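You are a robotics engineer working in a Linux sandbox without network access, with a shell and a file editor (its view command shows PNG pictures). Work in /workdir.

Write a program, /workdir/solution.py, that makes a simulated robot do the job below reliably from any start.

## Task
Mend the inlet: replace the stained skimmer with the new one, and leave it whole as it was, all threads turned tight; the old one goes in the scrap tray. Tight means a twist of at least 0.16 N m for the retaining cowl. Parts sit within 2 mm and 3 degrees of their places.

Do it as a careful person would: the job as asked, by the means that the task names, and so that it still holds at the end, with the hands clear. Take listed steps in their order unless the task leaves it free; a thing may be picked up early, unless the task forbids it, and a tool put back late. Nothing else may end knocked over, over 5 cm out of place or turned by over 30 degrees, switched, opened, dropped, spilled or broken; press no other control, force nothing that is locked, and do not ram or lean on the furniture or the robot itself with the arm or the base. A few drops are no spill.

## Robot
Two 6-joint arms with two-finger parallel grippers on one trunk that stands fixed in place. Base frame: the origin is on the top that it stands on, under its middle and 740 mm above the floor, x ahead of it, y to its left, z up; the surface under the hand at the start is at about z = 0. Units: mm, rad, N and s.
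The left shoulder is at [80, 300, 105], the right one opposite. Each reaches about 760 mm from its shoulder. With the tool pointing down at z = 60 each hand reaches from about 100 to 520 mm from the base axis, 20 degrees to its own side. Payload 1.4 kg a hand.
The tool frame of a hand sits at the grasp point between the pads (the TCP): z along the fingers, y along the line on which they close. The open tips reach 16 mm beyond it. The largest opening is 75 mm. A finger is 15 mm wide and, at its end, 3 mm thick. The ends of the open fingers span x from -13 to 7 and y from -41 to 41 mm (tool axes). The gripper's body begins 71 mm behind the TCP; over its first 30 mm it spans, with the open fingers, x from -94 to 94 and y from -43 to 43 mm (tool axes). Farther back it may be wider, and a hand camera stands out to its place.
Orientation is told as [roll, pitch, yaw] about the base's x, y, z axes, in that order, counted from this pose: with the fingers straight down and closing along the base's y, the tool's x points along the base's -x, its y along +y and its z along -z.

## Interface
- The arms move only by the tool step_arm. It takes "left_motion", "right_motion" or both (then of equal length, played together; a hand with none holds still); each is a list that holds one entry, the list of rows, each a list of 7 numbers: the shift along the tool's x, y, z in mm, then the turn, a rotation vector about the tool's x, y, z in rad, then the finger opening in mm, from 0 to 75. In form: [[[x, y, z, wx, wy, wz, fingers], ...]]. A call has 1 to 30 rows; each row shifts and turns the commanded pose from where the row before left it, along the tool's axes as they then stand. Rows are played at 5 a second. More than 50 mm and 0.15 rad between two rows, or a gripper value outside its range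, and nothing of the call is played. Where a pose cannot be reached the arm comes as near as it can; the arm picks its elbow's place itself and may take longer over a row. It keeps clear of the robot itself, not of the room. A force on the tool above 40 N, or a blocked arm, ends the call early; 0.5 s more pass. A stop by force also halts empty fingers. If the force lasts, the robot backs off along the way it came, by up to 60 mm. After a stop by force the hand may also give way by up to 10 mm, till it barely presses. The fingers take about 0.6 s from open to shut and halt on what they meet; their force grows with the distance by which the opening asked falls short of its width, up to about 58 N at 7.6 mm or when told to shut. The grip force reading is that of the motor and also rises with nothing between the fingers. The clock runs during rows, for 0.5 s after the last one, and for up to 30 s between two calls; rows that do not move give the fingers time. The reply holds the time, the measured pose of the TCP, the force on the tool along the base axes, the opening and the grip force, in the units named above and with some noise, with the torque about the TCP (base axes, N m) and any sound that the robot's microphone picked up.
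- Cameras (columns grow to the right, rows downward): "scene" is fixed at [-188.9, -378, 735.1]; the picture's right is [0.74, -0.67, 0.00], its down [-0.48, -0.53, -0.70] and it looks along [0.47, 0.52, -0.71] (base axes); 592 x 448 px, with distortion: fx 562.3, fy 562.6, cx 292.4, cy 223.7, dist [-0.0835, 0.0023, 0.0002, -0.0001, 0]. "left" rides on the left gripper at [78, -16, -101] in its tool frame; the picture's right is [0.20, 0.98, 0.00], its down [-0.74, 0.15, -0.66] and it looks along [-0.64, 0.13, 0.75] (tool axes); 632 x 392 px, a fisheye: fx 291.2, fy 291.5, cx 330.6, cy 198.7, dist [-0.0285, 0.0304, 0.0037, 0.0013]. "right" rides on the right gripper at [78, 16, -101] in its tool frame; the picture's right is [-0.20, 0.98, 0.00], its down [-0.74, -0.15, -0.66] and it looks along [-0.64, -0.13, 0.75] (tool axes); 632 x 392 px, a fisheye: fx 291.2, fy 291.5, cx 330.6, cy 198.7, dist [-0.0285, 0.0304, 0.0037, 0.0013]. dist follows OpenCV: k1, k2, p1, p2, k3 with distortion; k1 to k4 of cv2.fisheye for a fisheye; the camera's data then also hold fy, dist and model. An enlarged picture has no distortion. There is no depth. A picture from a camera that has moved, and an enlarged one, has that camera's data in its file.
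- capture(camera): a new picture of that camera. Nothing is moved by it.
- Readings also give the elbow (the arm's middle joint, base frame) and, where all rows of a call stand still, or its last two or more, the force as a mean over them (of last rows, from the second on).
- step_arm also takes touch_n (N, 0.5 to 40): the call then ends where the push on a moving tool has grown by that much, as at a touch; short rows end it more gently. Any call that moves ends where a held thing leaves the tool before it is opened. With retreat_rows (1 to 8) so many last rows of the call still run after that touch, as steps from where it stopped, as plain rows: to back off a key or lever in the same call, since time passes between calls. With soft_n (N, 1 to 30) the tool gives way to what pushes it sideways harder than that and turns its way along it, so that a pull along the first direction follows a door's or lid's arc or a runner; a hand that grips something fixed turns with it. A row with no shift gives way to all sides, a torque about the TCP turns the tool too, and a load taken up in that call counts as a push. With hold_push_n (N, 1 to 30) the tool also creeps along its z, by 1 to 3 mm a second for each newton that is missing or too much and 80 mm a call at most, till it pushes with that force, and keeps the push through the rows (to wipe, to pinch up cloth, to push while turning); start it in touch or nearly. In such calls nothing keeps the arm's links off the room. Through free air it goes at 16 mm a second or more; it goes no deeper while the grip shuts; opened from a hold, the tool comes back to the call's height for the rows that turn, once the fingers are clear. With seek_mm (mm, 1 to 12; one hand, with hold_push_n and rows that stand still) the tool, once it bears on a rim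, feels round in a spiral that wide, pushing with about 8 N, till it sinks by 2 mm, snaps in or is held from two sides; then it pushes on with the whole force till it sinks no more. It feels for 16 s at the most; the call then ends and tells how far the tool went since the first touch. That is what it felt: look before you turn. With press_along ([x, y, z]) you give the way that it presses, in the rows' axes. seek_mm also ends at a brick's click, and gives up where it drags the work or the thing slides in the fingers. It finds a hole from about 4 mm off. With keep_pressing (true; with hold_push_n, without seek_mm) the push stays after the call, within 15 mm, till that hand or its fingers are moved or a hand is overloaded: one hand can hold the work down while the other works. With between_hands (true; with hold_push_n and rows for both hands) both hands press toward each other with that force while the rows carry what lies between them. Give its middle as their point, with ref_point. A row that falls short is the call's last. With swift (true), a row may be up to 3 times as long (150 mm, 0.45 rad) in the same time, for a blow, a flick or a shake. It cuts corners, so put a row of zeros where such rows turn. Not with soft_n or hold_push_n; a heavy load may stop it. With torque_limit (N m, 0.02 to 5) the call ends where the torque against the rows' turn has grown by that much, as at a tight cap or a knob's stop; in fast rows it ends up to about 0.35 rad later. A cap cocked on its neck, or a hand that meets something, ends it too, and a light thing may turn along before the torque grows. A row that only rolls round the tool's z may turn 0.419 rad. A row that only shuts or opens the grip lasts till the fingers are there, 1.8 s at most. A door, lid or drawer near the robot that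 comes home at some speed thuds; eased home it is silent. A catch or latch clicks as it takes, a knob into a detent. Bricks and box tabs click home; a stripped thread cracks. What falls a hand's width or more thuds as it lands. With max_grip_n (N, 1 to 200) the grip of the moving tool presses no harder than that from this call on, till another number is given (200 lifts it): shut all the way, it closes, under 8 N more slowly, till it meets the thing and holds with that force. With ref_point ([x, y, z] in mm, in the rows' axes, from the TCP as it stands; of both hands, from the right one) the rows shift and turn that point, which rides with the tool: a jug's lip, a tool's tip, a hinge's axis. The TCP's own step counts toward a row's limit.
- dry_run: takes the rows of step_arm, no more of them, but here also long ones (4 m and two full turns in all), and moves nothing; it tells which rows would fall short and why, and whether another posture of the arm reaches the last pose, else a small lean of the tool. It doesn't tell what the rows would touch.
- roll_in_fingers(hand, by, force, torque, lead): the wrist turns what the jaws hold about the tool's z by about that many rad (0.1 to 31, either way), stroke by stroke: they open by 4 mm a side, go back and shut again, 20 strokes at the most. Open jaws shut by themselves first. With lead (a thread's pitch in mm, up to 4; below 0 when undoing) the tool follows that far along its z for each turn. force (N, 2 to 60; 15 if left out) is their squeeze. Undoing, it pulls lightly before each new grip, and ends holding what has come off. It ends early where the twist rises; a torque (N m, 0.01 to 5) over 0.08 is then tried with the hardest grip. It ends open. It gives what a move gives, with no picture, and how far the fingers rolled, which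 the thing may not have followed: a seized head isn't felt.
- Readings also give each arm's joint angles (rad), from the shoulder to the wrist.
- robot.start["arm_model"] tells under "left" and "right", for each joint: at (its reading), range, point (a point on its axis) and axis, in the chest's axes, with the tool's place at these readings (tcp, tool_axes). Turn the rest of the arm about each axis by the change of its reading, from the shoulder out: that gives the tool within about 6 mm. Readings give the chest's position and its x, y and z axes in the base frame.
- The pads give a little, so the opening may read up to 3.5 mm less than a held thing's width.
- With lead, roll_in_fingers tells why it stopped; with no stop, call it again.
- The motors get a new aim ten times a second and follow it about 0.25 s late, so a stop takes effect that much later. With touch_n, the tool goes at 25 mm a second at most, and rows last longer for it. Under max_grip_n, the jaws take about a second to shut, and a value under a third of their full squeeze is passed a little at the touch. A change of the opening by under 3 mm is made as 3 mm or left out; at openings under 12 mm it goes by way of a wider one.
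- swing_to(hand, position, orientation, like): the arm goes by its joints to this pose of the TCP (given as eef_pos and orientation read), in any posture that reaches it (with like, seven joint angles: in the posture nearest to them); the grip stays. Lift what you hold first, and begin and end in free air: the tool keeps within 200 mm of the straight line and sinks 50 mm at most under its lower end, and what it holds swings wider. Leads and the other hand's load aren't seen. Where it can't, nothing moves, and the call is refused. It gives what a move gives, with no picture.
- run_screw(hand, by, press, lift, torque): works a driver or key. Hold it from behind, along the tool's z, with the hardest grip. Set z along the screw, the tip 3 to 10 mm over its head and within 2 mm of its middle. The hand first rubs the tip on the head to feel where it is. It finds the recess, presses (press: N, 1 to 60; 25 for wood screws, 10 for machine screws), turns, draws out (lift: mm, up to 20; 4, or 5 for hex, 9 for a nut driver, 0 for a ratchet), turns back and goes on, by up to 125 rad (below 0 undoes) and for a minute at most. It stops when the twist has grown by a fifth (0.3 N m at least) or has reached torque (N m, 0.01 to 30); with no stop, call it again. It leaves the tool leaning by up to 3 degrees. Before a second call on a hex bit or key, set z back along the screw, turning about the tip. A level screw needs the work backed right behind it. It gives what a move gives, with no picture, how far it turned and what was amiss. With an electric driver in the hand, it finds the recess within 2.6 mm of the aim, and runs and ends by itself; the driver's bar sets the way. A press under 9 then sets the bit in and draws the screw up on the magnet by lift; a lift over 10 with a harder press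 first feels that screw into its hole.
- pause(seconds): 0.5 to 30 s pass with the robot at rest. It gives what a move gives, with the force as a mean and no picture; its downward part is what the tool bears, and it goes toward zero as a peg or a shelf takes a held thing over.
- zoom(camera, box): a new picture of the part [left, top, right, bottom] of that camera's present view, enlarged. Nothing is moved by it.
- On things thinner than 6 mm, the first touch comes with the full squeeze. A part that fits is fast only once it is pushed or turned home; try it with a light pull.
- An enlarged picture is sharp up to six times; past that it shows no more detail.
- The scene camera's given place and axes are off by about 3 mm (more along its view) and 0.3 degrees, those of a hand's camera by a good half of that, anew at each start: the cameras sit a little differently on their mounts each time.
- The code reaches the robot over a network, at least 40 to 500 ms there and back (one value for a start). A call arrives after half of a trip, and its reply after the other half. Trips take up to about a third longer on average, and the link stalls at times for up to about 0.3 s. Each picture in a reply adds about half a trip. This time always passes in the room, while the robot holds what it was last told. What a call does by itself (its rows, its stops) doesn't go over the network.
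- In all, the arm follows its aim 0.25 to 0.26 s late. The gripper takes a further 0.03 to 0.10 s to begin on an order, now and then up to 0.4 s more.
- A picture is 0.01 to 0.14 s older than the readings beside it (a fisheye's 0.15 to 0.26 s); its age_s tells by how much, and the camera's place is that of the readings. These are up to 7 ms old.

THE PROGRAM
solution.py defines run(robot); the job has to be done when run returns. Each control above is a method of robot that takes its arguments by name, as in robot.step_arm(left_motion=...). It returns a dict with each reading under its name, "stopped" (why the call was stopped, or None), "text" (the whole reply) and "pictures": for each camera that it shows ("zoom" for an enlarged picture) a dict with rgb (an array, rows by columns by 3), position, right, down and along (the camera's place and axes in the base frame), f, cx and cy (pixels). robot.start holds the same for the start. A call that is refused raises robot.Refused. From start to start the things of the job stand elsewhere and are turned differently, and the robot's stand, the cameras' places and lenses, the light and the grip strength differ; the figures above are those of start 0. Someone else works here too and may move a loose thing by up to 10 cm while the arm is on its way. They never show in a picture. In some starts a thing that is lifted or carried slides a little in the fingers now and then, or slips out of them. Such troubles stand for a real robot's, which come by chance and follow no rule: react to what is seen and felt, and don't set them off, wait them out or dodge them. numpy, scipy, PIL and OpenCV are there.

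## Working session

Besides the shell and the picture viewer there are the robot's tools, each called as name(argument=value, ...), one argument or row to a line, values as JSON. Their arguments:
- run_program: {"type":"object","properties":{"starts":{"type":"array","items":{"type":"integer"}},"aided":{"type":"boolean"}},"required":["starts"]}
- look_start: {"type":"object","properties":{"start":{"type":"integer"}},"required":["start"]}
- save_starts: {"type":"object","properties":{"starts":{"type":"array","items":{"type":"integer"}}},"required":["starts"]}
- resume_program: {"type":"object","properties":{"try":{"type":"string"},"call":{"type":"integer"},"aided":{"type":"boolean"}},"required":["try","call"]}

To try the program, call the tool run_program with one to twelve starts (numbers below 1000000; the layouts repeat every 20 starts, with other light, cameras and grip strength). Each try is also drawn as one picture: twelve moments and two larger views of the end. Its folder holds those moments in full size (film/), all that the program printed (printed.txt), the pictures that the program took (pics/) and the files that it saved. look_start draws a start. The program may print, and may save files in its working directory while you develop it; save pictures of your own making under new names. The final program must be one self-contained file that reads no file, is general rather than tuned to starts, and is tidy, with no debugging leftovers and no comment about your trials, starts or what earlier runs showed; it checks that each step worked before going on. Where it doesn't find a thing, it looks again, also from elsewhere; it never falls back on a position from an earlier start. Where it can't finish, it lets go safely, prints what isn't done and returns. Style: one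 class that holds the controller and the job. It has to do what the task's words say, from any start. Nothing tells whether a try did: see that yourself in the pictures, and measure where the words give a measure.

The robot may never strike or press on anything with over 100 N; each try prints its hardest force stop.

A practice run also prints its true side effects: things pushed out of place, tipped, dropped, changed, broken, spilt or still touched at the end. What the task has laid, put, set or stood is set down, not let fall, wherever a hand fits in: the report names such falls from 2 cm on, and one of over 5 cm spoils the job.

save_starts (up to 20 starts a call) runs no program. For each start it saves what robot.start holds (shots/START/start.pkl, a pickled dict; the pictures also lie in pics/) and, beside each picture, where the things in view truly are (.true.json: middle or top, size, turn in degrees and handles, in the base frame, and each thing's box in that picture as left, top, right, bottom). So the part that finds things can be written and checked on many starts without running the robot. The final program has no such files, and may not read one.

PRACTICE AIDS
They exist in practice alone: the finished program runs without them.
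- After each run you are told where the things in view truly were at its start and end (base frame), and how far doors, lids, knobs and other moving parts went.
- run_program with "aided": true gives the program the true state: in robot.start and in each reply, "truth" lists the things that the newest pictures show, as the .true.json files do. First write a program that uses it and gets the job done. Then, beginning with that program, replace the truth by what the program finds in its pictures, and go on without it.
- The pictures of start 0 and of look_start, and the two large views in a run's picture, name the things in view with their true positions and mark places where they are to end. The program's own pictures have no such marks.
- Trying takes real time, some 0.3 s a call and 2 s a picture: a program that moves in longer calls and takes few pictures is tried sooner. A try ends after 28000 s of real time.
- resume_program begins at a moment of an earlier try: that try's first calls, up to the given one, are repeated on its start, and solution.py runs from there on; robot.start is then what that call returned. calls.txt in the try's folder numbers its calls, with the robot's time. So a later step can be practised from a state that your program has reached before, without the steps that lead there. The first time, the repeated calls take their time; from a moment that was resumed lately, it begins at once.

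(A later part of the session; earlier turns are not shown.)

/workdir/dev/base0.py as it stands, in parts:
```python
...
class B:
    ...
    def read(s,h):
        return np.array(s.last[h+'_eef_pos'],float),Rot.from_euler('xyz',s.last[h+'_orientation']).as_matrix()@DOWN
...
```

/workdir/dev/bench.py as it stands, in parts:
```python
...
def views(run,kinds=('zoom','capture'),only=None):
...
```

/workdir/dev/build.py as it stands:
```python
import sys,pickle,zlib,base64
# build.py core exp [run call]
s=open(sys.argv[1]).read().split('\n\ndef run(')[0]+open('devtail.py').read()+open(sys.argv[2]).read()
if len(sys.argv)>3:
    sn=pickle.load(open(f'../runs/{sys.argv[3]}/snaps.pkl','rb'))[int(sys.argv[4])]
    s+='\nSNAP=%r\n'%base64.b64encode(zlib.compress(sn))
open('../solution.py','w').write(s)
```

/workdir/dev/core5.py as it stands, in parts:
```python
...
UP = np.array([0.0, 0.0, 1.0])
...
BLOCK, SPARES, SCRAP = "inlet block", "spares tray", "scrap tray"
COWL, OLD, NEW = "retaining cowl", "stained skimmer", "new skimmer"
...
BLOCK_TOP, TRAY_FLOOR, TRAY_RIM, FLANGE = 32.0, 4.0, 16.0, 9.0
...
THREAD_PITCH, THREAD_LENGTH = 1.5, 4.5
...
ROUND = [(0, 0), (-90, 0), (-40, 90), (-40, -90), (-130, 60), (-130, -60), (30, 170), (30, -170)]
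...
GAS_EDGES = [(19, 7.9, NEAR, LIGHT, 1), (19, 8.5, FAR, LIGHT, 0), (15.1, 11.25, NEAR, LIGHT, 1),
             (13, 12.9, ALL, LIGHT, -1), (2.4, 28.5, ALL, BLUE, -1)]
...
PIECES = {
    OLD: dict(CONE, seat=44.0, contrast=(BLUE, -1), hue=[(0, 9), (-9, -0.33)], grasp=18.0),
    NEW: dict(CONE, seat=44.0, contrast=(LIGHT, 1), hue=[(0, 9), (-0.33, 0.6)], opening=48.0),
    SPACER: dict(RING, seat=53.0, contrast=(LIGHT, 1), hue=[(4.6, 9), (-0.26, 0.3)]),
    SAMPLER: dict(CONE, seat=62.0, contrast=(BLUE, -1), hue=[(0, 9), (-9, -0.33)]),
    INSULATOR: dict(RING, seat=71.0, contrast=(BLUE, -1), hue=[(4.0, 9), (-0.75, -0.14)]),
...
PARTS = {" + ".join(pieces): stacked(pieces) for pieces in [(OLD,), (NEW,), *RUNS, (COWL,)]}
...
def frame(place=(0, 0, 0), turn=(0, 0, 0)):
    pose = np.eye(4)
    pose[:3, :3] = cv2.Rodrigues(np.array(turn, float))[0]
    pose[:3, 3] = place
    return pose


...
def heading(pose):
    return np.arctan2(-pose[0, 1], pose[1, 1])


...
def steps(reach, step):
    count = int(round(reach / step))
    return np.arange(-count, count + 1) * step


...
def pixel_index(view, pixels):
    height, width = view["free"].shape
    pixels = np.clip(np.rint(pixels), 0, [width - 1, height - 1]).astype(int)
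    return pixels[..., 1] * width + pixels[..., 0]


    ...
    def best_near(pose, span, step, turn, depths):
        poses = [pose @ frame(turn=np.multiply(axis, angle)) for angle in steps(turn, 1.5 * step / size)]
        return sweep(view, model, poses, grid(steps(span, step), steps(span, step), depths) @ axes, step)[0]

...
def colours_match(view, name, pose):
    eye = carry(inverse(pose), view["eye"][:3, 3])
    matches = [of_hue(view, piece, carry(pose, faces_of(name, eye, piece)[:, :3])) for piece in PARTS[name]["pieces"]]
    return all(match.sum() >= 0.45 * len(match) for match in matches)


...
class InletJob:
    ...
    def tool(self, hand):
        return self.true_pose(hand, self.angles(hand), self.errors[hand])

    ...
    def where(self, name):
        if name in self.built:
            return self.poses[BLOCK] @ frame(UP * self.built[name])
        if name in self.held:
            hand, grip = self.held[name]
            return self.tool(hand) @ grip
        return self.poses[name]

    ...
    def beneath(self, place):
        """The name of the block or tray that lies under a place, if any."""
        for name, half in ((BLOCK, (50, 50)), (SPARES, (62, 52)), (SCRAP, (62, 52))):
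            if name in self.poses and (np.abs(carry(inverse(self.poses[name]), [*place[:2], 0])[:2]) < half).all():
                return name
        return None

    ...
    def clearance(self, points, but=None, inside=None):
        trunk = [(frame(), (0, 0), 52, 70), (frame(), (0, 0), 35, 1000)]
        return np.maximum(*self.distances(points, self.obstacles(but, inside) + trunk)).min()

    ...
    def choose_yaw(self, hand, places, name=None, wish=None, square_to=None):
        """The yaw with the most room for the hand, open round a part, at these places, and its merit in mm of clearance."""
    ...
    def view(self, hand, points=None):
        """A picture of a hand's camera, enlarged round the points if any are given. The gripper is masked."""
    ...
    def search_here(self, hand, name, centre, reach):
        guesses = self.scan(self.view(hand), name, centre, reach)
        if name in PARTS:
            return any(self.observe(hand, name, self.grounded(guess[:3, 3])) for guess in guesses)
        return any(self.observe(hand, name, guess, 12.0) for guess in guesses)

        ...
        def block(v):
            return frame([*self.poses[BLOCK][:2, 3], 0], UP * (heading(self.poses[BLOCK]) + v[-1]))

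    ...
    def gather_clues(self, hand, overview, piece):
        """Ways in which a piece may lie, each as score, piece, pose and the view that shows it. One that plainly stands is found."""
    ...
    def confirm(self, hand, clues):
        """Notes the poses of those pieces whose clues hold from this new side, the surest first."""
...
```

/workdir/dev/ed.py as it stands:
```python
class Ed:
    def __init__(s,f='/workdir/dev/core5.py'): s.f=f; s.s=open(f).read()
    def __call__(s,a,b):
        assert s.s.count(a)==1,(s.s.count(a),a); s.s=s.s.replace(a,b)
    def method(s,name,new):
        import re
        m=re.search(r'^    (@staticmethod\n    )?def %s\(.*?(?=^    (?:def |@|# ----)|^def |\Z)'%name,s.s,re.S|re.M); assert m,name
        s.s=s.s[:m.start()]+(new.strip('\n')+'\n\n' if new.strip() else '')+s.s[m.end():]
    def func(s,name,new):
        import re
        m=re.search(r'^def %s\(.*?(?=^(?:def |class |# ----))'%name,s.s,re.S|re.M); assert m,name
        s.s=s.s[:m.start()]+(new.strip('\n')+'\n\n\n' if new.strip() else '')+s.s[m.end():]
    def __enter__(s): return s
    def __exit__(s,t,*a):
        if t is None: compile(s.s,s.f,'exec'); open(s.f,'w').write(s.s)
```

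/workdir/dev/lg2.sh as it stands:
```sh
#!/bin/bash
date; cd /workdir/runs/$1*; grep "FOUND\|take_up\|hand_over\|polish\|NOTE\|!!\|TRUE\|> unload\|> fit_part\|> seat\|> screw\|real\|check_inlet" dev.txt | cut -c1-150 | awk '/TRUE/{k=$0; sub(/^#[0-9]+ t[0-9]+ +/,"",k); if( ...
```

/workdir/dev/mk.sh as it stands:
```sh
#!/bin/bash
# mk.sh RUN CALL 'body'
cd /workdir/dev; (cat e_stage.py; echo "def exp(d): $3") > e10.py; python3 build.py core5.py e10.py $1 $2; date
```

resume_program(
  try="048_start84",
  call=403,
  aided=true,
)

```text
start 84: the program ran to its end; ended at 1321 s after 218 calls; force stops 0; side effects: none; picture: runs/049_start84/film.png
truly, at the start (base frame, mm): new skimmer middle [255.0, 168.0, 15.0], turned 124.0 degrees; gas cone middle [290.0, -10.0, 95.0], turned -90.0 degrees; retaining cowl middle [290.0, -10.0, 64.0], turned -90.0 degrees; scrap tray top [331.0, -199.0, 4.0], turned -111.0 degrees; yellow duster middle [408.0, 396.0, 17.0], its own corners [[301.0, 466.0, 1.0], [304.0, 364.0, 1.0], [497.0, 387.0, 1.0], [448.0, 505.0, 1.0]], 33% lying open; scrap tray middle [331.0, -199.0, 8.0], turned -111.0 degrees; spares tray middle [280.0, 154.0, 8.0], turned -88.0 degrees; ion inlet leaflet middle [548.0, 65.0, 133.0], turned -81.0 degrees; inlet block middle [290.0, -10.0, 24.0], turned -90.0 degrees
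truly, at the end (base frame, mm): new skimmer middle [290.0, -10.0, 55.0], turned 128.0 degrees; white spacer ring middle [243.0, -117.0, 7.0], turned 38.0 degrees; sampling cone middle [121.0, 26.0, 11.0], turned 144.0 degrees; beige insulator ring middle [116.0, 13.0, 16.0], turned 137.0 degrees; gas cone middle [184.0, 25.0, 15.0], turned 60.0 degrees; retaining cowl middle [156.0, -55.0, 29.0], turned 75.0 degrees; stained skimmer middle [331.0, -200.0, 15.0], turned -89.0 degrees; scrap tray top [331.0, -199.0, 4.0], turned -111.0 degrees; scrap tray middle [331.0, -199.0, 8.0], turned -111.0 degrees; spares tray middle [280.0, 154.0, 8.0], turned -88.0 degrees; yellow duster middle [408.0, 396.0, 17.0], its own corners [[301.0, 466.0, 1.0], [304.0, 364.0, 1.0], [497.0, 387.0, 1.0], [448.0, 505.0, 1.0]], 33% lying open; inlet block middle [290.0, -10.0, 24.0], turned -90.0 degrees; ion inlet leaflet middle [548.0, 65.0, 133.0], turned -81.0 degrees
Stopped the insulator ring cannot be got at
```

```bash
cd /workdir/dev; ./lg2.sh 049; grep "insulator\|insu\|hover [lr]" ../runs/049*/dev.txt | grep -v TRUE| cut -c1-200 | tail -60
```

```text
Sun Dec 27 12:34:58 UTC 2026
#425 t751   FOUND gas cone  gas  [66.0, 55.0, 6.0] t0 az0 loose
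#425 t751    TRUE new skimmer [290.0, -10.0, 55.0] tilt 0
#425 t751    TRUE white spacer ring [243.0, 12.0, 39.0] tilt 180
#425 t751    TRUE sampling cone [121.0, 26.0, 11.0] tilt 0
#425 t751    TRUE beige insulator ring [116.0, 13.0, 16.0] tilt 34
#425 t751    TRUE gas cone [73.0, 53.0, 15.0] tilt 0
#425 t751    TRUE retaining cowl [156.0, -55.0, 29.0] tilt 0
#425 t751    TRUE stained skimmer [331.0, -200.0, 15.0] tilt 0
#439 t794 > take_up gas cone left [69. 60. 19.] yaw -120 slant -34
#444 t822 > unload gas cone
#479 t908   FOUND gas cone  gas  [179.0, 27.0, 6.0] t0 az0 loose
#479 t908    TRUE gas cone [184.0, 25.0, 15.0] tilt 0
#491 t940 > take_up spacer ring left [238.  13.  50.] yaw -170 slant 0
#495 t964 > hand_over spacer ring
#511 t1020 > unload spacer ring
#540 t1088   FOUND spacer ri spac [237.0, -117.0, 7.0] t0 az0 loose
#540 t1088    TRUE white spacer ring [243.0, -117.0, 7.0] tilt 0
#620 t1307 !! recover LookupError('the insulator ring cannot be got at')
#621 t1321 real 1312 cpu 367
#537 t1088   suspects insulator ring [[125.0, 31.0, 12.0]]
#538 t1088   clues insulator ring []
#540 t1088 > hover left [194.93  -9.46  53.38] 0.8
#543 t1104   scan insulator 0.79 [[239.0, -118.0, 0.0], [109.0, 19.0, 0.0], [179.0, 26.0, 0.0], [325.0, -200.0, 4.0]]
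#543 t1104   suspects insulator ring [[121.0, 28.0, 12.0], [110.0, 17.0, 12.0], [320.0, -197.0, 16.0]]
#546 t1104   clues insulator ring ['0.38 insu [111.0, 14.0, 18.0] t35 az-119']
#546 t1104 > hover left [112.68  16.98  12.74] -2.4
#550 t1122   tri insu [111.0, 14.0, 18.0] t35 az-119 | 0.19 insu [110.0, 12.0, 17.0] t37 az-117 -> insu [111.0, 13.0, 19.0] t36 az-118
#550 t1122   scan insulator 0.85 [[240.0, -121.0, 0.0], [331.0, -203.0, 4.0], [367.0, -211.0, 4.0], [115.0, 26.0, 0.0]]
#550 t1122   suspects insulator ring [[123.0, 32.0, 12.0], [328.0, -196.0, 16.0], [363.0, -204.0, 16.0]]
#553 t1122   clues insulator ring []
#553 t1122 > hover left [244.93  80.54  53.38] 0.0
#556 t1139   scan insulator 0.79 [[237.0, -117.0, 0.0], [325.0, -200.0, 4.0], [363.0, -213.0, 4.0], [375.0, -189.0, 4.0]]
#556 t1139   suspects insulator ring [[321.0, -193.0, 16.0], [359.0, -206.0, 16.0], [369.0, -182.0, 16.0]]
#559 t1139   clues insulator ring []
#559 t1139 > hover left [244.93  80.54  53.38] -1.3
#562 t1155   scan insulator 0.78 [[135.0, -105.0, 0.0], [319.0, -182.0, 4.0], [112.0, 23.0, 0.0], [179.0, 27.0, 0.0]]
#562 t1155   suspects insulator ring [[119.0, 37.0, 12.0], [114.0, 26.0, 12.0]]
#564 t1155   clues insulator ring []
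#564 t1155 > hover right [244.93 -99.46  53.38] -0.8
#568 t1170   scan insulator 0.81 [[240.0, -118.0, 0.0], [285.0, -8.0, 32.0], [323.0, -193.0, 4.0], [371.0, -213.0, 0.0]]
#568 t1170   suspects insulator ring [[320.0, -190.0, 16.0], [364.0, -205.0, 16.0]]
#570 t1170   clues insulator ring []
#570 t1170 > hover right [244.93 -99.46  53.38] 2.4
#573 t1185   scan insulator 0.82 [[240.0, -115.0, 0.0], [179.0, 26.0, 0.0], [106.0, 21.0, 0.0], [115.0, -29.0, 0.0]]
#573 t1185   suspects insulator ring [[129.0, 22.0, 12.0], [110.0, 16.0, 12.0], [94.0, 22.0, 12.0]]
#576 t1185   clues insulator ring []
#576 t1185 > hover left [154.93  50.54  53.38] 0.0
#580 t1205   scan insulator 0.80 [[327.0, -198.0, 4.0], [239.0, -117.0, 0.0], [375.0, -209.0, 0.0], [179.0, 26.0, 0.0]]
#580 t1205   suspects insulator ring [[321.0, -193.0, 16.0], [116.0, 34.0, 12.0], [363.0, -199.0, 16.0]]
#583 t1205   clues insulator ring []
#583 t1205 > hover left [154.93  50.54  53.38] -1.3
#586 t1220   scan insulator 0.81 [[235.0, -120.0, 0.0], [323.0, -197.0, 4.0], [114.0, 26.0, 0.0], [157.0, -99.0, 0.0]]
#586 t1220   suspects insulator ring [[117.0, 37.0, 12.0], [319.0, -189.0, 16.0], [114.0, 28.0, 12.0], [106.0, 5.0, 12.0]]
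#590 t1220   clues insulator ring []
#590 t1220 > hover left [154.93 -69.46  53.38] 0.8
#593 t1239   scan insulator 0.77 [[239.0, -118.0, 0.0], [111.0, 16.0, 0.0], [370.0, -211.0, 0.0], [325.0, -200.0, 4.0]]
#593 t1239   suspects insulator ring [[113.0, 15.0, 12.0], [359.0, -207.0, 16.0], [320.0, -198.0, 16.0]]
#596 t1239   clues insulator ring []
#596 t1239 > hover left [154.93 -69.46  53.38] -2.4
#599 t1258   scan insulator 0.81 [[237.0, -118.0, 0.0], [114.0, 18.0, 0.0], [322.0, -200.0, 4.0], [375.0, -213.0, 0.0]]
#599 t1258   suspects insulator ring [[108.0, 14.0, 12.0], [116.0, 17.0, 12.0], [368.0, -204.0, 16.0]]
#602 t1258   clues insulator ring []
#602 t1258 > hover left [314.93 160.54  53.38] 0.0
#605 t1276   scan insulator 0.60 [[370.0, -187.0, 4.0], [379.0, -163.0, 4.0], [283.0, -8.0, 32.0], [341.0, 186.0, 0.0]]
#605 t1276   suspects insulator ring [[366.0, -179.0, 16.0]]
#606 t1276   clues insulator ring []
#606 t1276 > hover left [314.93 160.54  53.38] -1.3
#609 t1284   scan insulator 0.92 [[120.0, -123.0, 0.0], [119.0, 34.0, 0.0], [107.0, -144.0, 0.0], [130.0, -101.0, 0.0]]
#609 t1284   suspects insulator ring []
#609 t1284   clues insulator ring []
#609 t1284 > hover right [ 314.93 -179.46   53.38] -0.8
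#613 t1293   scan insulator 0.67 [[327.0, -198.0, 4.0], [365.0, -203.0, 4.0], [304.0, -142.0, 4.0], [485.0, -61.0, 0.0]]
#613 t1293   suspects insulator ring [[325.0, -196.0, 16.0], [362.0, -201.0, 16.0]]
#615 t1293   clues insulator ring []
#615 t1293 > hover right [ 314.93 -179.46   53.38] 2.4
#618 t1307   scan insulator 0.81 [[240.0, -117.0, 0.0], [109.0, -5.0, 0.0], [245.0, 80.0, 0.0], [181.0, 24.0, 0.0]]
#618 t1307   suspects insulator ring [[134.0, 24.0, 12.0], [95.0, 39.0, 12.0]]
#620 t1307   clues insulator ring []
#620 t1307 !! recover LookupError('the insulator ring cannot be got at')
```

```bash
cd /workdir/dev; cat > p1.py <<'EOF'
from ed import Ed
with Ed() as rep:
    rep('''    def confirm(self, hand, clues):
        """Notes the poses of those pieces whose clues hold from this new side, the surest first."""''','''    def confirm(self, hand, clues, least):
        """Notes the poses of those pieces whose clues hold from this new side, the surest first. Least is the score asked of both views."""''')
    rep("if again > 0.3 and score + again > 0.8 and pose is not None:","if again > least - 0.5 and score + again > least and pose is not None:")
    rep('''        """Looks round for the pieces that are astray, till all are found or one that was found has to be taken up first."""
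        clues = []
        for number, yaw in enumerate([0.0, -1.3, 0.8, -2.4] * 4):''','''        """Looks round for the pieces that are astray, till all are found or one that was found has to be taken up first.

        The second time round fainter clues count, such as those of a piece that another hides in part.
        """
        clues = []
        for number, yaw in enumerate([0.0, -1.3, 0.8, -2.4] * 8):''')
    rep("centre + [*ROUND[number // 2], 0]","centre + [*ROUND[number // 2 % len(ROUND)], 0]")
    rep("[clue for clue in clues if clue[1] in self.astray][:10])","[clue for clue in clues if clue[1] in self.astray][:10], 0.8 if number < 2 * len(ROUND) else 0.5)")
EOF
python3 p1.py; ./mk.sh 049_start84 620 'Dev.confirm=lambda s,h,c,l: InletJob.confirm(s,h,c,0.5); finish(d,[lambda: d.build(NEW,*STACK)])'
```

```text
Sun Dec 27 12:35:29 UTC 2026
```

resume_program(
  try="049_start84",
  call=620,
  aided=true,
)

```text
start 84: the program ran to its end; ended at 1737 s after 250 calls; force stops 0; side effects: none; picture: runs/050_start84/film.png
truly, at the start (base frame, mm): new skimmer middle [255.0, 168.0, 15.0], turned 124.0 degrees; gas cone middle [290.0, -10.0, 95.0], turned -90.0 degrees; retaining cowl middle [290.0, -10.0, 64.0], turned -90.0 degrees; scrap tray top [331.0, -199.0, 4.0], turned -111.0 degrees; yellow duster middle [408.0, 396.0, 17.0], its own corners [[301.0, 466.0, 1.0], [304.0, 364.0, 1.0], [497.0, 387.0, 1.0], [448.0, 505.0, 1.0]], 33% lying open; scrap tray middle [331.0, -199.0, 8.0], turned -111.0 degrees; spares tray middle [280.0, 154.0, 8.0], turned -88.0 degrees; ion inlet leaflet middle [548.0, 65.0, 133.0], turned -81.0 degrees; inlet block middle [290.0, -10.0, 24.0], turned -90.0 degrees
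truly, at the end (base frame, mm): new skimmer middle [290.0, -10.0, 55.0], turned 128.0 degrees; white spacer ring middle [289.0, -10.0, 60.0], turned 38.0 degrees; sampling cone middle [289.0, -10.0, 73.0], turned 175.0 degrees; beige insulator ring middle [289.0, -10.0, 78.0], turned 79.0 degrees; gas cone middle [288.0, -10.0, 95.0], turned 64.0 degrees; retaining cowl middle [159.0, -56.0, 29.0], turned 78.0 degrees; stained skimmer middle [331.0, -200.0, 15.0], turned -89.0 degrees; scrap tray top [331.0, -199.0, 4.0], turned -111.0 degrees; scrap tray middle [331.0, -199.0, 8.0], turned -111.0 degrees; spares tray middle [280.0, 154.0, 8.0], turned -88.0 degrees; yellow duster middle [408.0, 396.0, 17.0], its own corners [[301.0, 466.0, 1.0], [304.0, 364.0, 1.0], [497.0, 387.0, 1.0], [448.0, 505.0, 1.0]], 33% lying open; inlet block middle [290.0, -10.0, 24.0], turned -90.0 degrees; ion inlet leaflet middle [548.0, 65.0, 133.0], turned -81.0 degrees
Trying again: something is in the way of the left hand.
Trying again: something is in the way of the left hand.
Trying again: something is in the way of the left hand.
```

```bash
cd /workdir/dev; ./lg2.sh 050; grep -B14 "!! seat\|!! straddle\|!! raise\|!! set_down" ../runs/050*/dev.txt | cut -c1-190 | head -70
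```

```text
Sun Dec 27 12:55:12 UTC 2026
#641 t1371   FOUND insulator insu [111.0, 13.0, 16.0] t36 az-116 loose
#641 t1371    TRUE new skimmer [290.0, -10.0, 55.0] tilt 0
#641 t1371    TRUE white spacer ring [243.0, -116.0, 7.0] tilt 0
#641 t1371    TRUE sampling cone [121.0, 26.0, 11.0] tilt 0
#641 t1371    TRUE beige insulator ring [116.0, 13.0, 16.0] tilt 34
#641 t1371    TRUE gas cone [186.0, 23.0, 15.0] tilt 0
#641 t1371    TRUE retaining cowl [156.0, -55.0, 29.0] tilt 0
#641 t1371    TRUE stained skimmer [331.0, -200.0, 15.0] tilt 0
#641 t1371 > take_up insulator ring right [110.  12.  27.] yaw 64 slant -9
#647 t1391 > unload insulator ring
#665 t1442   FOUND sampling  samp [116.0, 27.0, 6.0] t0 az0 loose
#665 t1442    TRUE beige insulator ring [165.0, 85.0, 7.0] tilt 0
#667 t1442   FOUND insulator insu [160.0, 87.0, 7.0] t0 az0 loose
#667 t1442 > check_inlet
#670 t1460 < check_inlet True
#670 t1460 > fit_part spacer ring
#680 t1474 > seat spacer ring 53.0
#703 t1499 > fit_part sampling cone
#714 t1513 !! straddle RuntimeError('something is in the way of the left hand')
#714 t1513 !! fit_part RuntimeError('something is in the way of the left hand')
#714 t1513 > check_inlet
#715 t1516 !! hover RuntimeError('something is in the way of the left hand')
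#715 t1516 !! check_inlet RuntimeError('something is in the way of the left hand')
#715 t1516 !! recover RuntimeError('something is in the way of the left hand')
#715 t1516 > check_inlet
#722 t1528 < check_inlet True
#722 t1528 > fit_part sampling cone
#742 t1554 !! raise_off RuntimeError('something is in the way of the left hand')
#742 t1554 !! fit_part RuntimeError('something is in the way of the left hand')
#742 t1554 > unload sampling cone
#762 t1591   FOUND sampling  samp [212.0, -98.0, 5.0] t0 az0 loose
#762 t1591    TRUE white spacer ring [290.0, -10.0, 60.0] tilt 0
#762 t1591    TRUE sampling cone [215.0, -98.0, 11.0] tilt 0
#762 t1591    TRUE retaining cowl [159.0, -56.0, 29.0] tilt 0
#762 t1591 > check_inlet
#766 t1610 < check_inlet True
#766 t1610 > fit_part sampling cone
#776 t1624 > seat sampling cone 62.0
#796 t1648 > fit_part insulator ring
#808 t1662 > seat insulator ring 71.0
#833 t1691 > fit_part gas cone
#845 t1705 > seat gas cone 80.0
#868 t1732    TRUE white spacer ring [289.0, -10.0, 60.0] tilt 0
#868 t1732    TRUE sampling cone [289.0, -10.0, 73.0] tilt 0
#868 t1732    TRUE beige insulator ring [289.0, -10.0, 78.0] tilt 0
#868 t1732    TRUE gas cone [288.0, -10.0, 95.0] tilt 0
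#870 t1737 real 1076 cpu 148
#703 t1499   . 5 rows touch_n=12.7 l [285.1  -9.3  88.5] [ 0.4 -0.1  6.3] F [-0.2, 0.5, -0.6] 0.0 w 53.8 0.0 q1.31
#703 t1499 > fit_part sampling cone
#703 t1499 > straddle left sampling cone
#704 t1500   . 2 rows  l [285.4  -9.7  92.5] [ 0.4 -0.1  6.2] F [0.9, 0.4, -0.8] 0.0 w 53.8 0.0 q1.32
#705 t1504   . 14 rows  l [115.4  26.8  91.1] [ -0.2   0.1 -87.9] F [-0.2, -0.2, -0.2] -0.02 w 53.8 0.1 q1.19
#706 t1506   . 5 rows  l [116.3  27.7  50. ] [ -0.2  -0.  -88.3] F [0.0, 0.0, 0.5] 0.0 w 53.8 0.0 q1.03
#707 t1506   fit sampling  ok 0.69/120 [116.2  26.3   1.3] d [-0.1 -1.2  1.7] tilt 0.7 yaw 0.0 true [121.0, 26.0] 0.0 0 144.0
#708 t1508   . 4 rows touch_n=12.7 l [115.8  26.7  31.1] [  0.1  -0.3 -88.7] F [-0.6, 0.9, -0.1] -0.02 w 53.8 0.1 q0.95
#709 t1508   fit sampling  ok 0.72/125 [115.2  26.    0.5] d [-0.9 -0.3 -0.8] tilt 0.3 yaw 0.0 true [121.0, 26.0] 0.0 0 144.0
#710 t1509   . 3 rows touch_n=12.7 l [116.   25.8  20.9] [  0.5   0.  -88.3] F [-2.7, 0.1, 8.3] -0.01 w 53.8 0.1 q0.92
#711 t1510   . 2 rows touch_n=12.7 l [116.2  25.9  20.5] [  0.5   0.1 -88.1] F [-1.3, 1.5, 13.9] 0.01 w 53.8 0.0 q0.92
#712 t1511   . 2 rows touch_n=12.7 l [116.8  26.2  19.6] [  0.7  -0.3 -88.1] F [-2.0, 2.3, 18.4] -0.06 w 53.8 0.1 q0.90
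#713 t1512   . 2 rows touch_n=12.7 l [116.8  26.3  19.3] [  0.6  -0.1 -88.1] F [-3.2, 4.3, 20.9] -0.04 w 53.8 0.1 q0.91
#714 t1513   . 2 rows touch_n=12.7 l [116.5  26.9  19.5] [  0.5   0.7 -88.3] F [-2.4, 2.8, 24.9] 0.0 w 53.8 0.1 q0.92
#714 t1513 !! straddle RuntimeError('something is in the way of the left hand')
--
#730 t1540   . 2 rows touch_n=12.7 l [116.1  26.4  19.3] [  0.3  -0.2 -88.4] F [-1.9, 0.7, 13.3] -0.04 w 53.5 0.2 q0.91
#731 t1542   . 2 rows touch_n=12.7 l [116.6  26.7  19.1] [  0.2  -0.  -88.5] F [-3.2, 2.8, 16.0] -0.08 w 53.5 0.1 q0.91
#732 t1542   . 2 rows touch_n=12.7 l [116.3  26.8  19.1] [  0.2   0.1 -88.6] F [-2.7, 2.7, 16.2] -0.01 w 53.5 0.0 q0.91
#733 t1543   . 2 rows touch_n=12.7 l [116.2  26.7  19. ] [  0.3   0.1 -88.6] F [-1.1, 2.9, 19.3] -0.03 w 53.5 0.1 q0.91
#734 t1543   fit sampling  ok 0.68/118 [115.2  26.5  -0.7] d [-0.3  0.2 -1.7] tilt 0.2 yaw 0.0 true [121.0, 26.0] 0.0 0 144.0
#735 t1545   . 2 rows touch_n=12.7 l [116.6  26.6  18.5] [  0.6   0.  -88.5] F [-3.5, 3.6, 22.8] -0.04 w 53.5 0.1 q0.90
#736 t1546   . 2 rows touch_n=12.7 l [116.5  26.9  18.3] [  0.4  -0.  -88.7] F [-2.7, 2.8, 23.1] 0.0 w 53.5 0.1 q0.90
#737 t1547   . 2 rows touch_n=12.7 l [116.3  26.9  17. ] [  0.3   0.2 -88.7] F [-2.6, 4.1, 24.8] -0.01 w 53.5 0.0 q0.90
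#738 t1548   . 2 rows touch_n=12.7 l [116.1  27.1  16.6] [  0.3   0.2 -88.7] F [-1.7, 3.4, 25.7] 0.05 w 53.8 0.0 q0.90
#739 t1549   . 2 rows touch_n=12.7 l [116.1  26.7  17. ] [  0.3  -0.  -88.7] F [-2.3, 3.7, 23.8] 0.02 w 53.5 0.1 q0.90
#740 t1551   . 6 rows max_grip=200 l [121.4  27.2  17.3] [  1.8   0.3 -88.6] F [1.5, 2.2, 24.6] 0.1 w 36.7 59.4 q0.90
#740 t1551 > raise_off sampling cone
#741 t1552   . 5 rows touch_n=12.7 l [121.1  26.5  18.3] [  1.6   0.  -88.5] F [2.4, 2.9, 13.0] 0.16 w 36.7 60.0 q0.90
#742 t1554   . 4 rows touch_n=12.7 l [120.4  26.7  19.3] [  0.9   0.1 -88.4] F [3.5, 1.9, 7.8] 0.25 w 36.7 59.6 q0.91
#742 t1554 !! raise_off RuntimeError('something is in the way of the left hand')
```

```bash
cd /workdir/dev; python3 - <<'EOF'
import ast,re,collections
src=open('core5.py').read(); t=ast.parse(src)
use=collections.Counter()
for n in ast.walk(t):
    if isinstance(n,ast.Name) and isinstance(n.ctx,ast.Load): use[n.id]+=1
    if isinstance(n,ast.Attribute) and isinstance(n.ctx,ast.Load): use[n.attr]+=1
for n in ast.walk(t):
    if isinstance(n,ast.FunctionDef):
        if not use[n.name]: print('unused def',n.name)
        loads={m.id for m in ast.walk(n) if isinstance(m,ast.Name) and isinstance(m.ctx,ast.Load)}
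        for m in ast.walk(n):
            if isinstance(m,ast.Name) and isinstance(m.ctx,ast.Store) and m.id not in loads and m.id!='_': print('unused local',n.name,m.id)
        for a in n.args.args:
            if a.arg not in loads and a.arg not in('self','_'): print('unused arg',n.name,a.arg)
    if isinstance(n,ast.alias) and not use[(n.asname or n.name).split('.')[0]]: print('unused import',n.name)
for n in t.body:
    if isinstance(n,ast.Assign):
        for m in ast.walk(n):
            if isinstance(m,ast.Name) and isinstance(m.ctx,ast.Store) and not use[m.id]: print('unused const',m.id)
print(max(map(len,src.split('\n'))),sum(len(l)>140 for l in src.split('\n')),len(src.split('\n')))
print(re.findall(r'.*(?:print|open\(|truth|debug|TODO|start \d).*',src))
EOF
awk 'length>140{print NR": "length}' core5.py | tr '\n' ' '
```

```text
unused def run
unused def __init__
151 11 1747
['                print(f"Trying again: {trouble}.")', '            print(f"Stopped: {trouble}. Not done: {\'; \'.join(words for words, _ in plan)}.")', '            print("The inlet is mended.")']
66: 147 407: 142 441: 142 497: 141 498: 141 640: 142 973: 149 1131: 151 1414: 145 1493: 141 1508: 148 
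```

```bash
cd /workdir/dev; awk 'length>140{print NR": "$0}' core5.py
```

```text
66: NOZZLE = dict(section=[(0, 24), (12, 8), (12, 4.3), *COLLAR[:-1], (13, 12.9), (2.7, 28.5), (0, 28.5)], edges=GAS_EDGES, tiers=[(19, 13), (10, 29)])
407:     fine = [best_near(pose, 1.4 * grain, max(0.33, grain / 3), min(swing, 1.5 * grain / size), steps(1.5, 0.5) * spread[2]) for pose in rough]
441:         index = pixel_index(view, view["cx"] + (pixels - view["cx"]) * nearer) + (2 * direction + curve[:, 6]).astype(int) * view["free"].size
497:     seen, plan, size = view["free"].ravel()[index].astype(np.float32), view["layers"][layer].ravel()[index], PIECES[piece]["tiers"][0][0] / 8
498:     near, wide = (cv2.GaussianBlur(plan * seen, (0, 0), blur) / (cv2.GaussianBlur(seen, (0, 0), blur) + 1e-6) for blur in (size, 2.5 * size))
640:         return self.poses[BLOCK] @ frame(UP * (PARTS[COWL]["seat"] + THREAD_LENGTH if name == COWL else PARTS[NEW]["seat"] + FLANGE * pieces))
973:         if self.tool(hand)[2, 3] > 85 and np.linalg.norm((self.tool(hand)[:3, 3] - centre)[:2]) < 80 and self.search_here(hand, name, centre, reach):
1131:                 turn = self.choose_yaw(hand, [first + UP * low, first + UP * (low + 25)], name, None, heading(self.where(guide)) if guide else None)[0]
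1414:         return apart and min(corners[:, 2].min(), self.clearance(corners, inside=self.beneath(centre))) > -7 and colours_match(view, piece, pose)
1493:             clues = sorted((clue for piece in list(self.astray) for clue in self.gather_clues(hand, view, piece)), key=lambda clue: -clue[0])
1508:         """The merit of a pose of the hand by the room round it. Wrist and elbow keep off the robot, and the leaflet leans back behind the block."""
```

```bash
cd /workdir/dev; cat > p1.py <<'EOF'
from ed import Ed
with Ed() as rep:
    rep('''(2.7, 28.5), (0, 28.5)], edges=GAS_EDGES''','''(2.7, 28.5), (0, 28.5)],
              edges=GAS_EDGES''')
    rep('''    fine = [best_near(pose, 1.4 * grain, max(0.33, grain / 3), min(swing, 1.5 * grain / size), steps(1.5, 0.5) * spread[2]) for pose in rough]
''','''    fine = [best_near(pose, 1.4 * grain, max(0.33, grain / 3), min(swing, 1.5 * grain / size), steps(1.5, 0.5) * spread[2])
            for pose in rough]
''')
    rep('''        index = pixel_index(view, view["cx"] + (pixels - view["cx"]) * nearer) + (2 * direction + curve[:, 6]).astype(int) * view["free"].size
''','''        layer = (2 * direction + curve[:, 6]).astype(int)
        index = pixel_index(view, view["cx"] + (pixels - view["cx"]) * nearer) + layer * view["free"].size
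''')
    rep('''    seen, plan, size = view["free"].ravel()[index].astype(np.float32), view["layers"][layer].ravel()[index], PIECES[piece]["tiers"][0][0] / 8
    near, wide = (cv2.GaussianBlur(plan * seen, (0, 0), blur) / (cv2.GaussianBlur(seen, (0, 0), blur) + 1e-6) for blur in (size, 2.5 * size))
''','''    seen, plan = view["free"].ravel()[index].astype(np.float32), view["layers"][layer].ravel()[index]
    size = PIECES[piece]["tiers"][0][0] / 8
    near, wide = (cv2.GaussianBlur(plan * seen, (0, 0), blur) / (cv2.GaussianBlur(seen, (0, 0), blur) + 1e-6)
                  for blur in (size, 2.5 * size))
''')
    rep('''        return self.poses[BLOCK] @ frame(UP * (PARTS[COWL]["seat"] + THREAD_LENGTH if name == COWL else PARTS[NEW]["seat"] + FLANGE * pieces))
''','''        height = PARTS[COWL]["seat"] + THREAD_LENGTH if name == COWL else PARTS[NEW]["seat"] + FLANGE * pieces
        return self.poses[BLOCK] @ frame(UP * height)
''')
    rep('''        centre = (self.where(name) if near is None else near)[:3, 3]
        if self.tool(hand)[2, 3] > 85 and np.linalg.norm((self.tool(hand)[:3, 3] - centre)[:2]) < 80 and self.search_here(hand, name, centre, reach):
''','''        centre, here = (self.where(name) if near is None else near)[:3, 3], self.tool(hand)[:3, 3]
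        if here[2] > 85 and np.linalg.norm((here - centre)[:2]) < 80 and self.search_here(hand, name, centre, reach):
''')
    rep('''                turn = self.choose_yaw(hand, [first + UP * low, first + UP * (low + 25)], name, None, heading(self.where(guide)) if guide else None)[0]
''','''                square_to = heading(self.where(guide)) if guide else None
                turn = self.choose_yaw(hand, [first + UP * low, first + UP * (low + 25)], name, square_to=square_to)[0]
''')
    rep('''        return apart and min(corners[:, 2].min(), self.clearance(corners, inside=self.beneath(centre))) > -7 and colours_match(view, piece, pose)
''','''        clear = min(corners[:, 2].min(), self.clearance(corners, inside=self.beneath(centre))) > -7
        return apart and clear and colours_match(view, piece, pose)
''')
    rep('''            clues = sorted((clue for piece in list(self.astray) for clue in self.gather_clues(hand, view, piece)), key=lambda clue: -clue[0])
''','''            clues = [clue for piece in list(self.astray) for clue in self.gather_clues(hand, view, piece)]
            clues.sort(key=lambda clue: -clue[0])
''')
    rep('''        """The merit of a pose of the hand by the room round it. Wrist and elbow keep off the robot, and the leaflet leans back behind the block."""
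''','''        """The merit of a pose of the hand by the room round it.

        Wrist and elbow keep off the robot, and the leaflet leans back behind the block.
        """
''')
EOF
python3 p1.py; diff core5_g.py core5.py | head -200; cp core5.py core5_h.py; cp core5.py ../solution.py
```

```text
66c66,67
< NOZZLE = dict(section=[(0, 24), (12, 8), (12, 4.3), *COLLAR[:-1], (13, 12.9), (2.7, 28.5), (0, 28.5)], edges=GAS_EDGES, tiers=[(19, 13), (10, 29)])
---
> NOZZLE = dict(section=[(0, 24), (12, 8), (12, 4.3), *COLLAR[:-1], (13, 12.9), (2.7, 28.5), (0, 28.5)],
>               edges=GAS_EDGES, tiers=[(19, 13), (10, 29)])
407c408,409
<     fine = [best_near(pose, 1.4 * grain, max(0.33, grain / 3), min(swing, 1.5 * grain / size), steps(1.5, 0.5) * spread[2]) for pose in rough]
---
>     fine = [best_near(pose, 1.4 * grain, max(0.33, grain / 3), min(swing, 1.5 * grain / size), steps(1.5, 0.5) * spread[2])
>             for pose in rough]
441c443,444
<         index = pixel_index(view, view["cx"] + (pixels - view["cx"]) * nearer) + (2 * direction + curve[:, 6]).astype(int) * view["free"].size
---
>         layer = (2 * direction + curve[:, 6]).astype(int)
>         index = pixel_index(view, view["cx"] + (pixels - view["cx"]) * nearer) + layer * view["free"].size
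497,498c500,503
<     seen, plan, size = view["free"].ravel()[index].astype(np.float32), view["layers"][layer].ravel()[index], PIECES[piece]["tiers"][0][0] / 8
<     near, wide = (cv2.GaussianBlur(plan * seen, (0, 0), blur) / (cv2.GaussianBlur(seen, (0, 0), blur) + 1e-6) for blur in (size, 2.5 * size))
---
>     seen, plan = view["free"].ravel()[index].astype(np.float32), view["layers"][layer].ravel()[index]
>     size = PIECES[piece]["tiers"][0][0] / 8
>     near, wide = (cv2.GaussianBlur(plan * seen, (0, 0), blur) / (cv2.GaussianBlur(seen, (0, 0), blur) + 1e-6)
>                   for blur in (size, 2.5 * size))
640c645,646
<         return self.poses[BLOCK] @ frame(UP * (PARTS[COWL]["seat"] + THREAD_LENGTH if name == COWL else PARTS[NEW]["seat"] + FLANGE * pieces))
---
>         height = PARTS[COWL]["seat"] + THREAD_LENGTH if name == COWL else PARTS[NEW]["seat"] + FLANGE * pieces
>         return self.poses[BLOCK] @ frame(UP * height)
760,765c766,769
<     def rows_through(self, hand, poses):
<         rows, angles, last = [], self.angles(hand), self.reading(hand)
<         for goal in poses:
<             angles, room = self.solve(hand, goal, angles)
<             if room < 0:
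<                 raise RuntimeError(f"the {hand} hand cannot reach {np.round(goal[:3, 3])}")
---
>     def rows_along(self, hand, way):
>         """Rows that lead an arm through these sets of joint angles."""
>         rows, last = [], self.reading(hand)
>         for angles in way:
772a777,785
>     def rows_through(self, hand, poses):
>         way = [self.angles(hand)]
>         for goal in poses:
>             angles, room = self.solve(hand, goal, way[-1])
>             if room < 0:
>                 raise RuntimeError(f"the {hand} hand cannot reach {np.round(goal[:3, 3])}")
>             way.append(angles)
>         return self.rows_along(hand, way[1:])
> 
840,841c853
<         poses = [self.true_pose(hand, angles, self.errors[hand]) for angles in way]
<         if not self.play(hand, self.rows_through(hand, poses) + self.still(hand, 1)):
---
>         if not self.play(hand, self.rows_along(hand, way) + self.still(hand, 1)):
847c859
<             self.move(hand, tool @ frame(-50 * UP), 8.0)
---
>             self.play(hand, [[0.0, 0.0, -7.0, 0.0, 0.0, 0.0, self.opening[hand]]] * 7, touch_n=self.touch[hand])
966,967c978,979
<         centre = (self.where(name) if near is None else near)[:3, 3]
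<         if self.tool(hand)[2, 3] > 85 and np.linalg.norm((self.tool(hand)[:3, 3] - centre)[:2]) < 80 and self.search_here(hand, name, centre, reach):
---
>         centre, here = (self.where(name) if near is None else near)[:3, 3], self.tool(hand)[:3, 3]
>         if here[2] > 85 and np.linalg.norm((here - centre)[:2]) < 80 and self.search_here(hand, name, centre, reach):
1125c1137,1138
<                 turn = self.choose_yaw(hand, [first + UP * low, first + UP * (low + 25)], name, None, heading(self.where(guide)) if guide else None)[0]
---
>                 square_to = heading(self.where(guide)) if guide else None
>                 turn = self.choose_yaw(hand, [first + UP * low, first + UP * (low + 25)], name, square_to=square_to)[0]
1242a1256,1259
>     def set_aside(self, name):
>         self.pick(name)
>         self.set_down(name, *self.free_places(name))
> 
1404c1421,1422
<         return apart and min(corners[:, 2].min(), self.clearance(corners, inside=self.beneath(centre))) > -7 and colours_match(view, piece, pose)
---
>         clear = min(corners[:, 2].min(), self.clearance(corners, inside=self.beneath(centre))) > -7
>         return apart and clear and colours_match(view, piece, pose)
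1449,1450c1467,1468
<     def confirm(self, hand, clues):
<         """Notes the poses of those pieces whose clues hold from this new side, the surest first."""
---
>     def confirm(self, hand, clues, least):
>         """Notes the poses of those pieces whose clues hold from this new side, the surest first. Least is the score asked of both views."""
1456c1474
<             if again > 0.3 and score + again > 0.8 and pose is not None:
---
>             if again > least - 0.5 and score + again > least and pose is not None:
1464c1482,1485
<         """Looks round for the pieces that are astray, till all are found or one that was found has to be taken up first."""
---
>         """Looks round for the pieces that are astray, till all are found or one that was found has to be taken up first.
> 
>         The second time round fainter clues count, such as those of a piece that another hides in part.
>         """
1466c1487
<         for number, yaw in enumerate([0.0, -1.3, 0.8, -2.4] * 4):
---
>         for number, yaw in enumerate([0.0, -1.3, 0.8, -2.4] * 8):
1470c1491
<             place = clues[0][2][:3, 3] if number % 2 and clues else centre + [*ROUND[number // 2], 0]
---
>             place = clues[0][2][:3, 3] if number % 2 and clues else centre + [*ROUND[number // 2 % len(ROUND)], 0]
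1479,1480c1500,1502
<             self.confirm(hand, [clue for clue in clues if clue[1] in self.astray][:10])
<             clues = sorted((clue for piece in list(self.astray) for clue in self.gather_clues(hand, view, piece)), key=lambda clue: -clue[0])
---
>             self.confirm(hand, [clue for clue in clues if clue[1] in self.astray][:10], 0.8 if number < 2 * len(ROUND) else 0.5)
>             clues = [clue for piece in list(self.astray) for clue in self.gather_clues(hand, view, piece)]
>             clues.sort(key=lambda clue: -clue[0])
1495c1517,1520
<         """The merit of a pose of the hand by the room round it. Wrist and elbow keep off the robot, and the leaflet leans back behind the block."""
---
>         """The merit of a pose of the hand by the room round it.
> 
>         Wrist and elbow keep off the robot, and the leaflet leans back behind the block.
>         """
1553,1554c1578,1581
<                 score, pose = polish(self.close_view(taker, name, carry(pose, middle(name))), name, pose, 15.0)
<                 if score < 0.25:
---
>                 view = self.close_view(taker, name, carry(pose, middle(name)))
>                 seen, _ = self.fit(view, name, pose, 14.0, [3, 3, 4, 0.03, 0.03, 1e-4])
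>                 score, pose = polish(view, name, pose, 15.0) if seen is None else (1.0, seen)
>                 if score < 0.3:
1617,1618c1644,1645
<         """Empties the hands, finds what has fallen and stands it where it can be taken again."""
<         for _ in range(14):
---
>         """Empties the hands, finds what has fallen and stands it where it can be taken again, making room where there is none."""
>         for _ in range(18):
1621c1648,1651
<             holds = [hold for name in self.awkward() for hold in self.holds_on(name)]
---
>             awkward = self.awkward()
>             holds = [hold for name in awkward for hold in self.holds_on(name)]
>             distance, neighbour = min([(np.linalg.norm(gap(self.poses[name], self.poses[other])[:2]), other)
>                                        for name in awkward for other in {*self.loose()} - {*awkward, OLD}], default=(np.inf, None))
1624,1625c1654,1657
<             elif self.astray or self.awkward():
<                 raise LookupError(f"the {' and the '.join([*self.astray, *self.awkward()])} cannot be got at")
---
>             elif distance < 80:
>                 self.set_aside(neighbour)
>             elif self.astray or awkward:
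>                 raise LookupError(f"the {' and the '.join([*self.astray, *awkward])} cannot be got at")
1646,1647c1678
<             self.pick(name)
<             self.set_down(name, *self.free_places(name))
---
>             self.set_aside(name)
```

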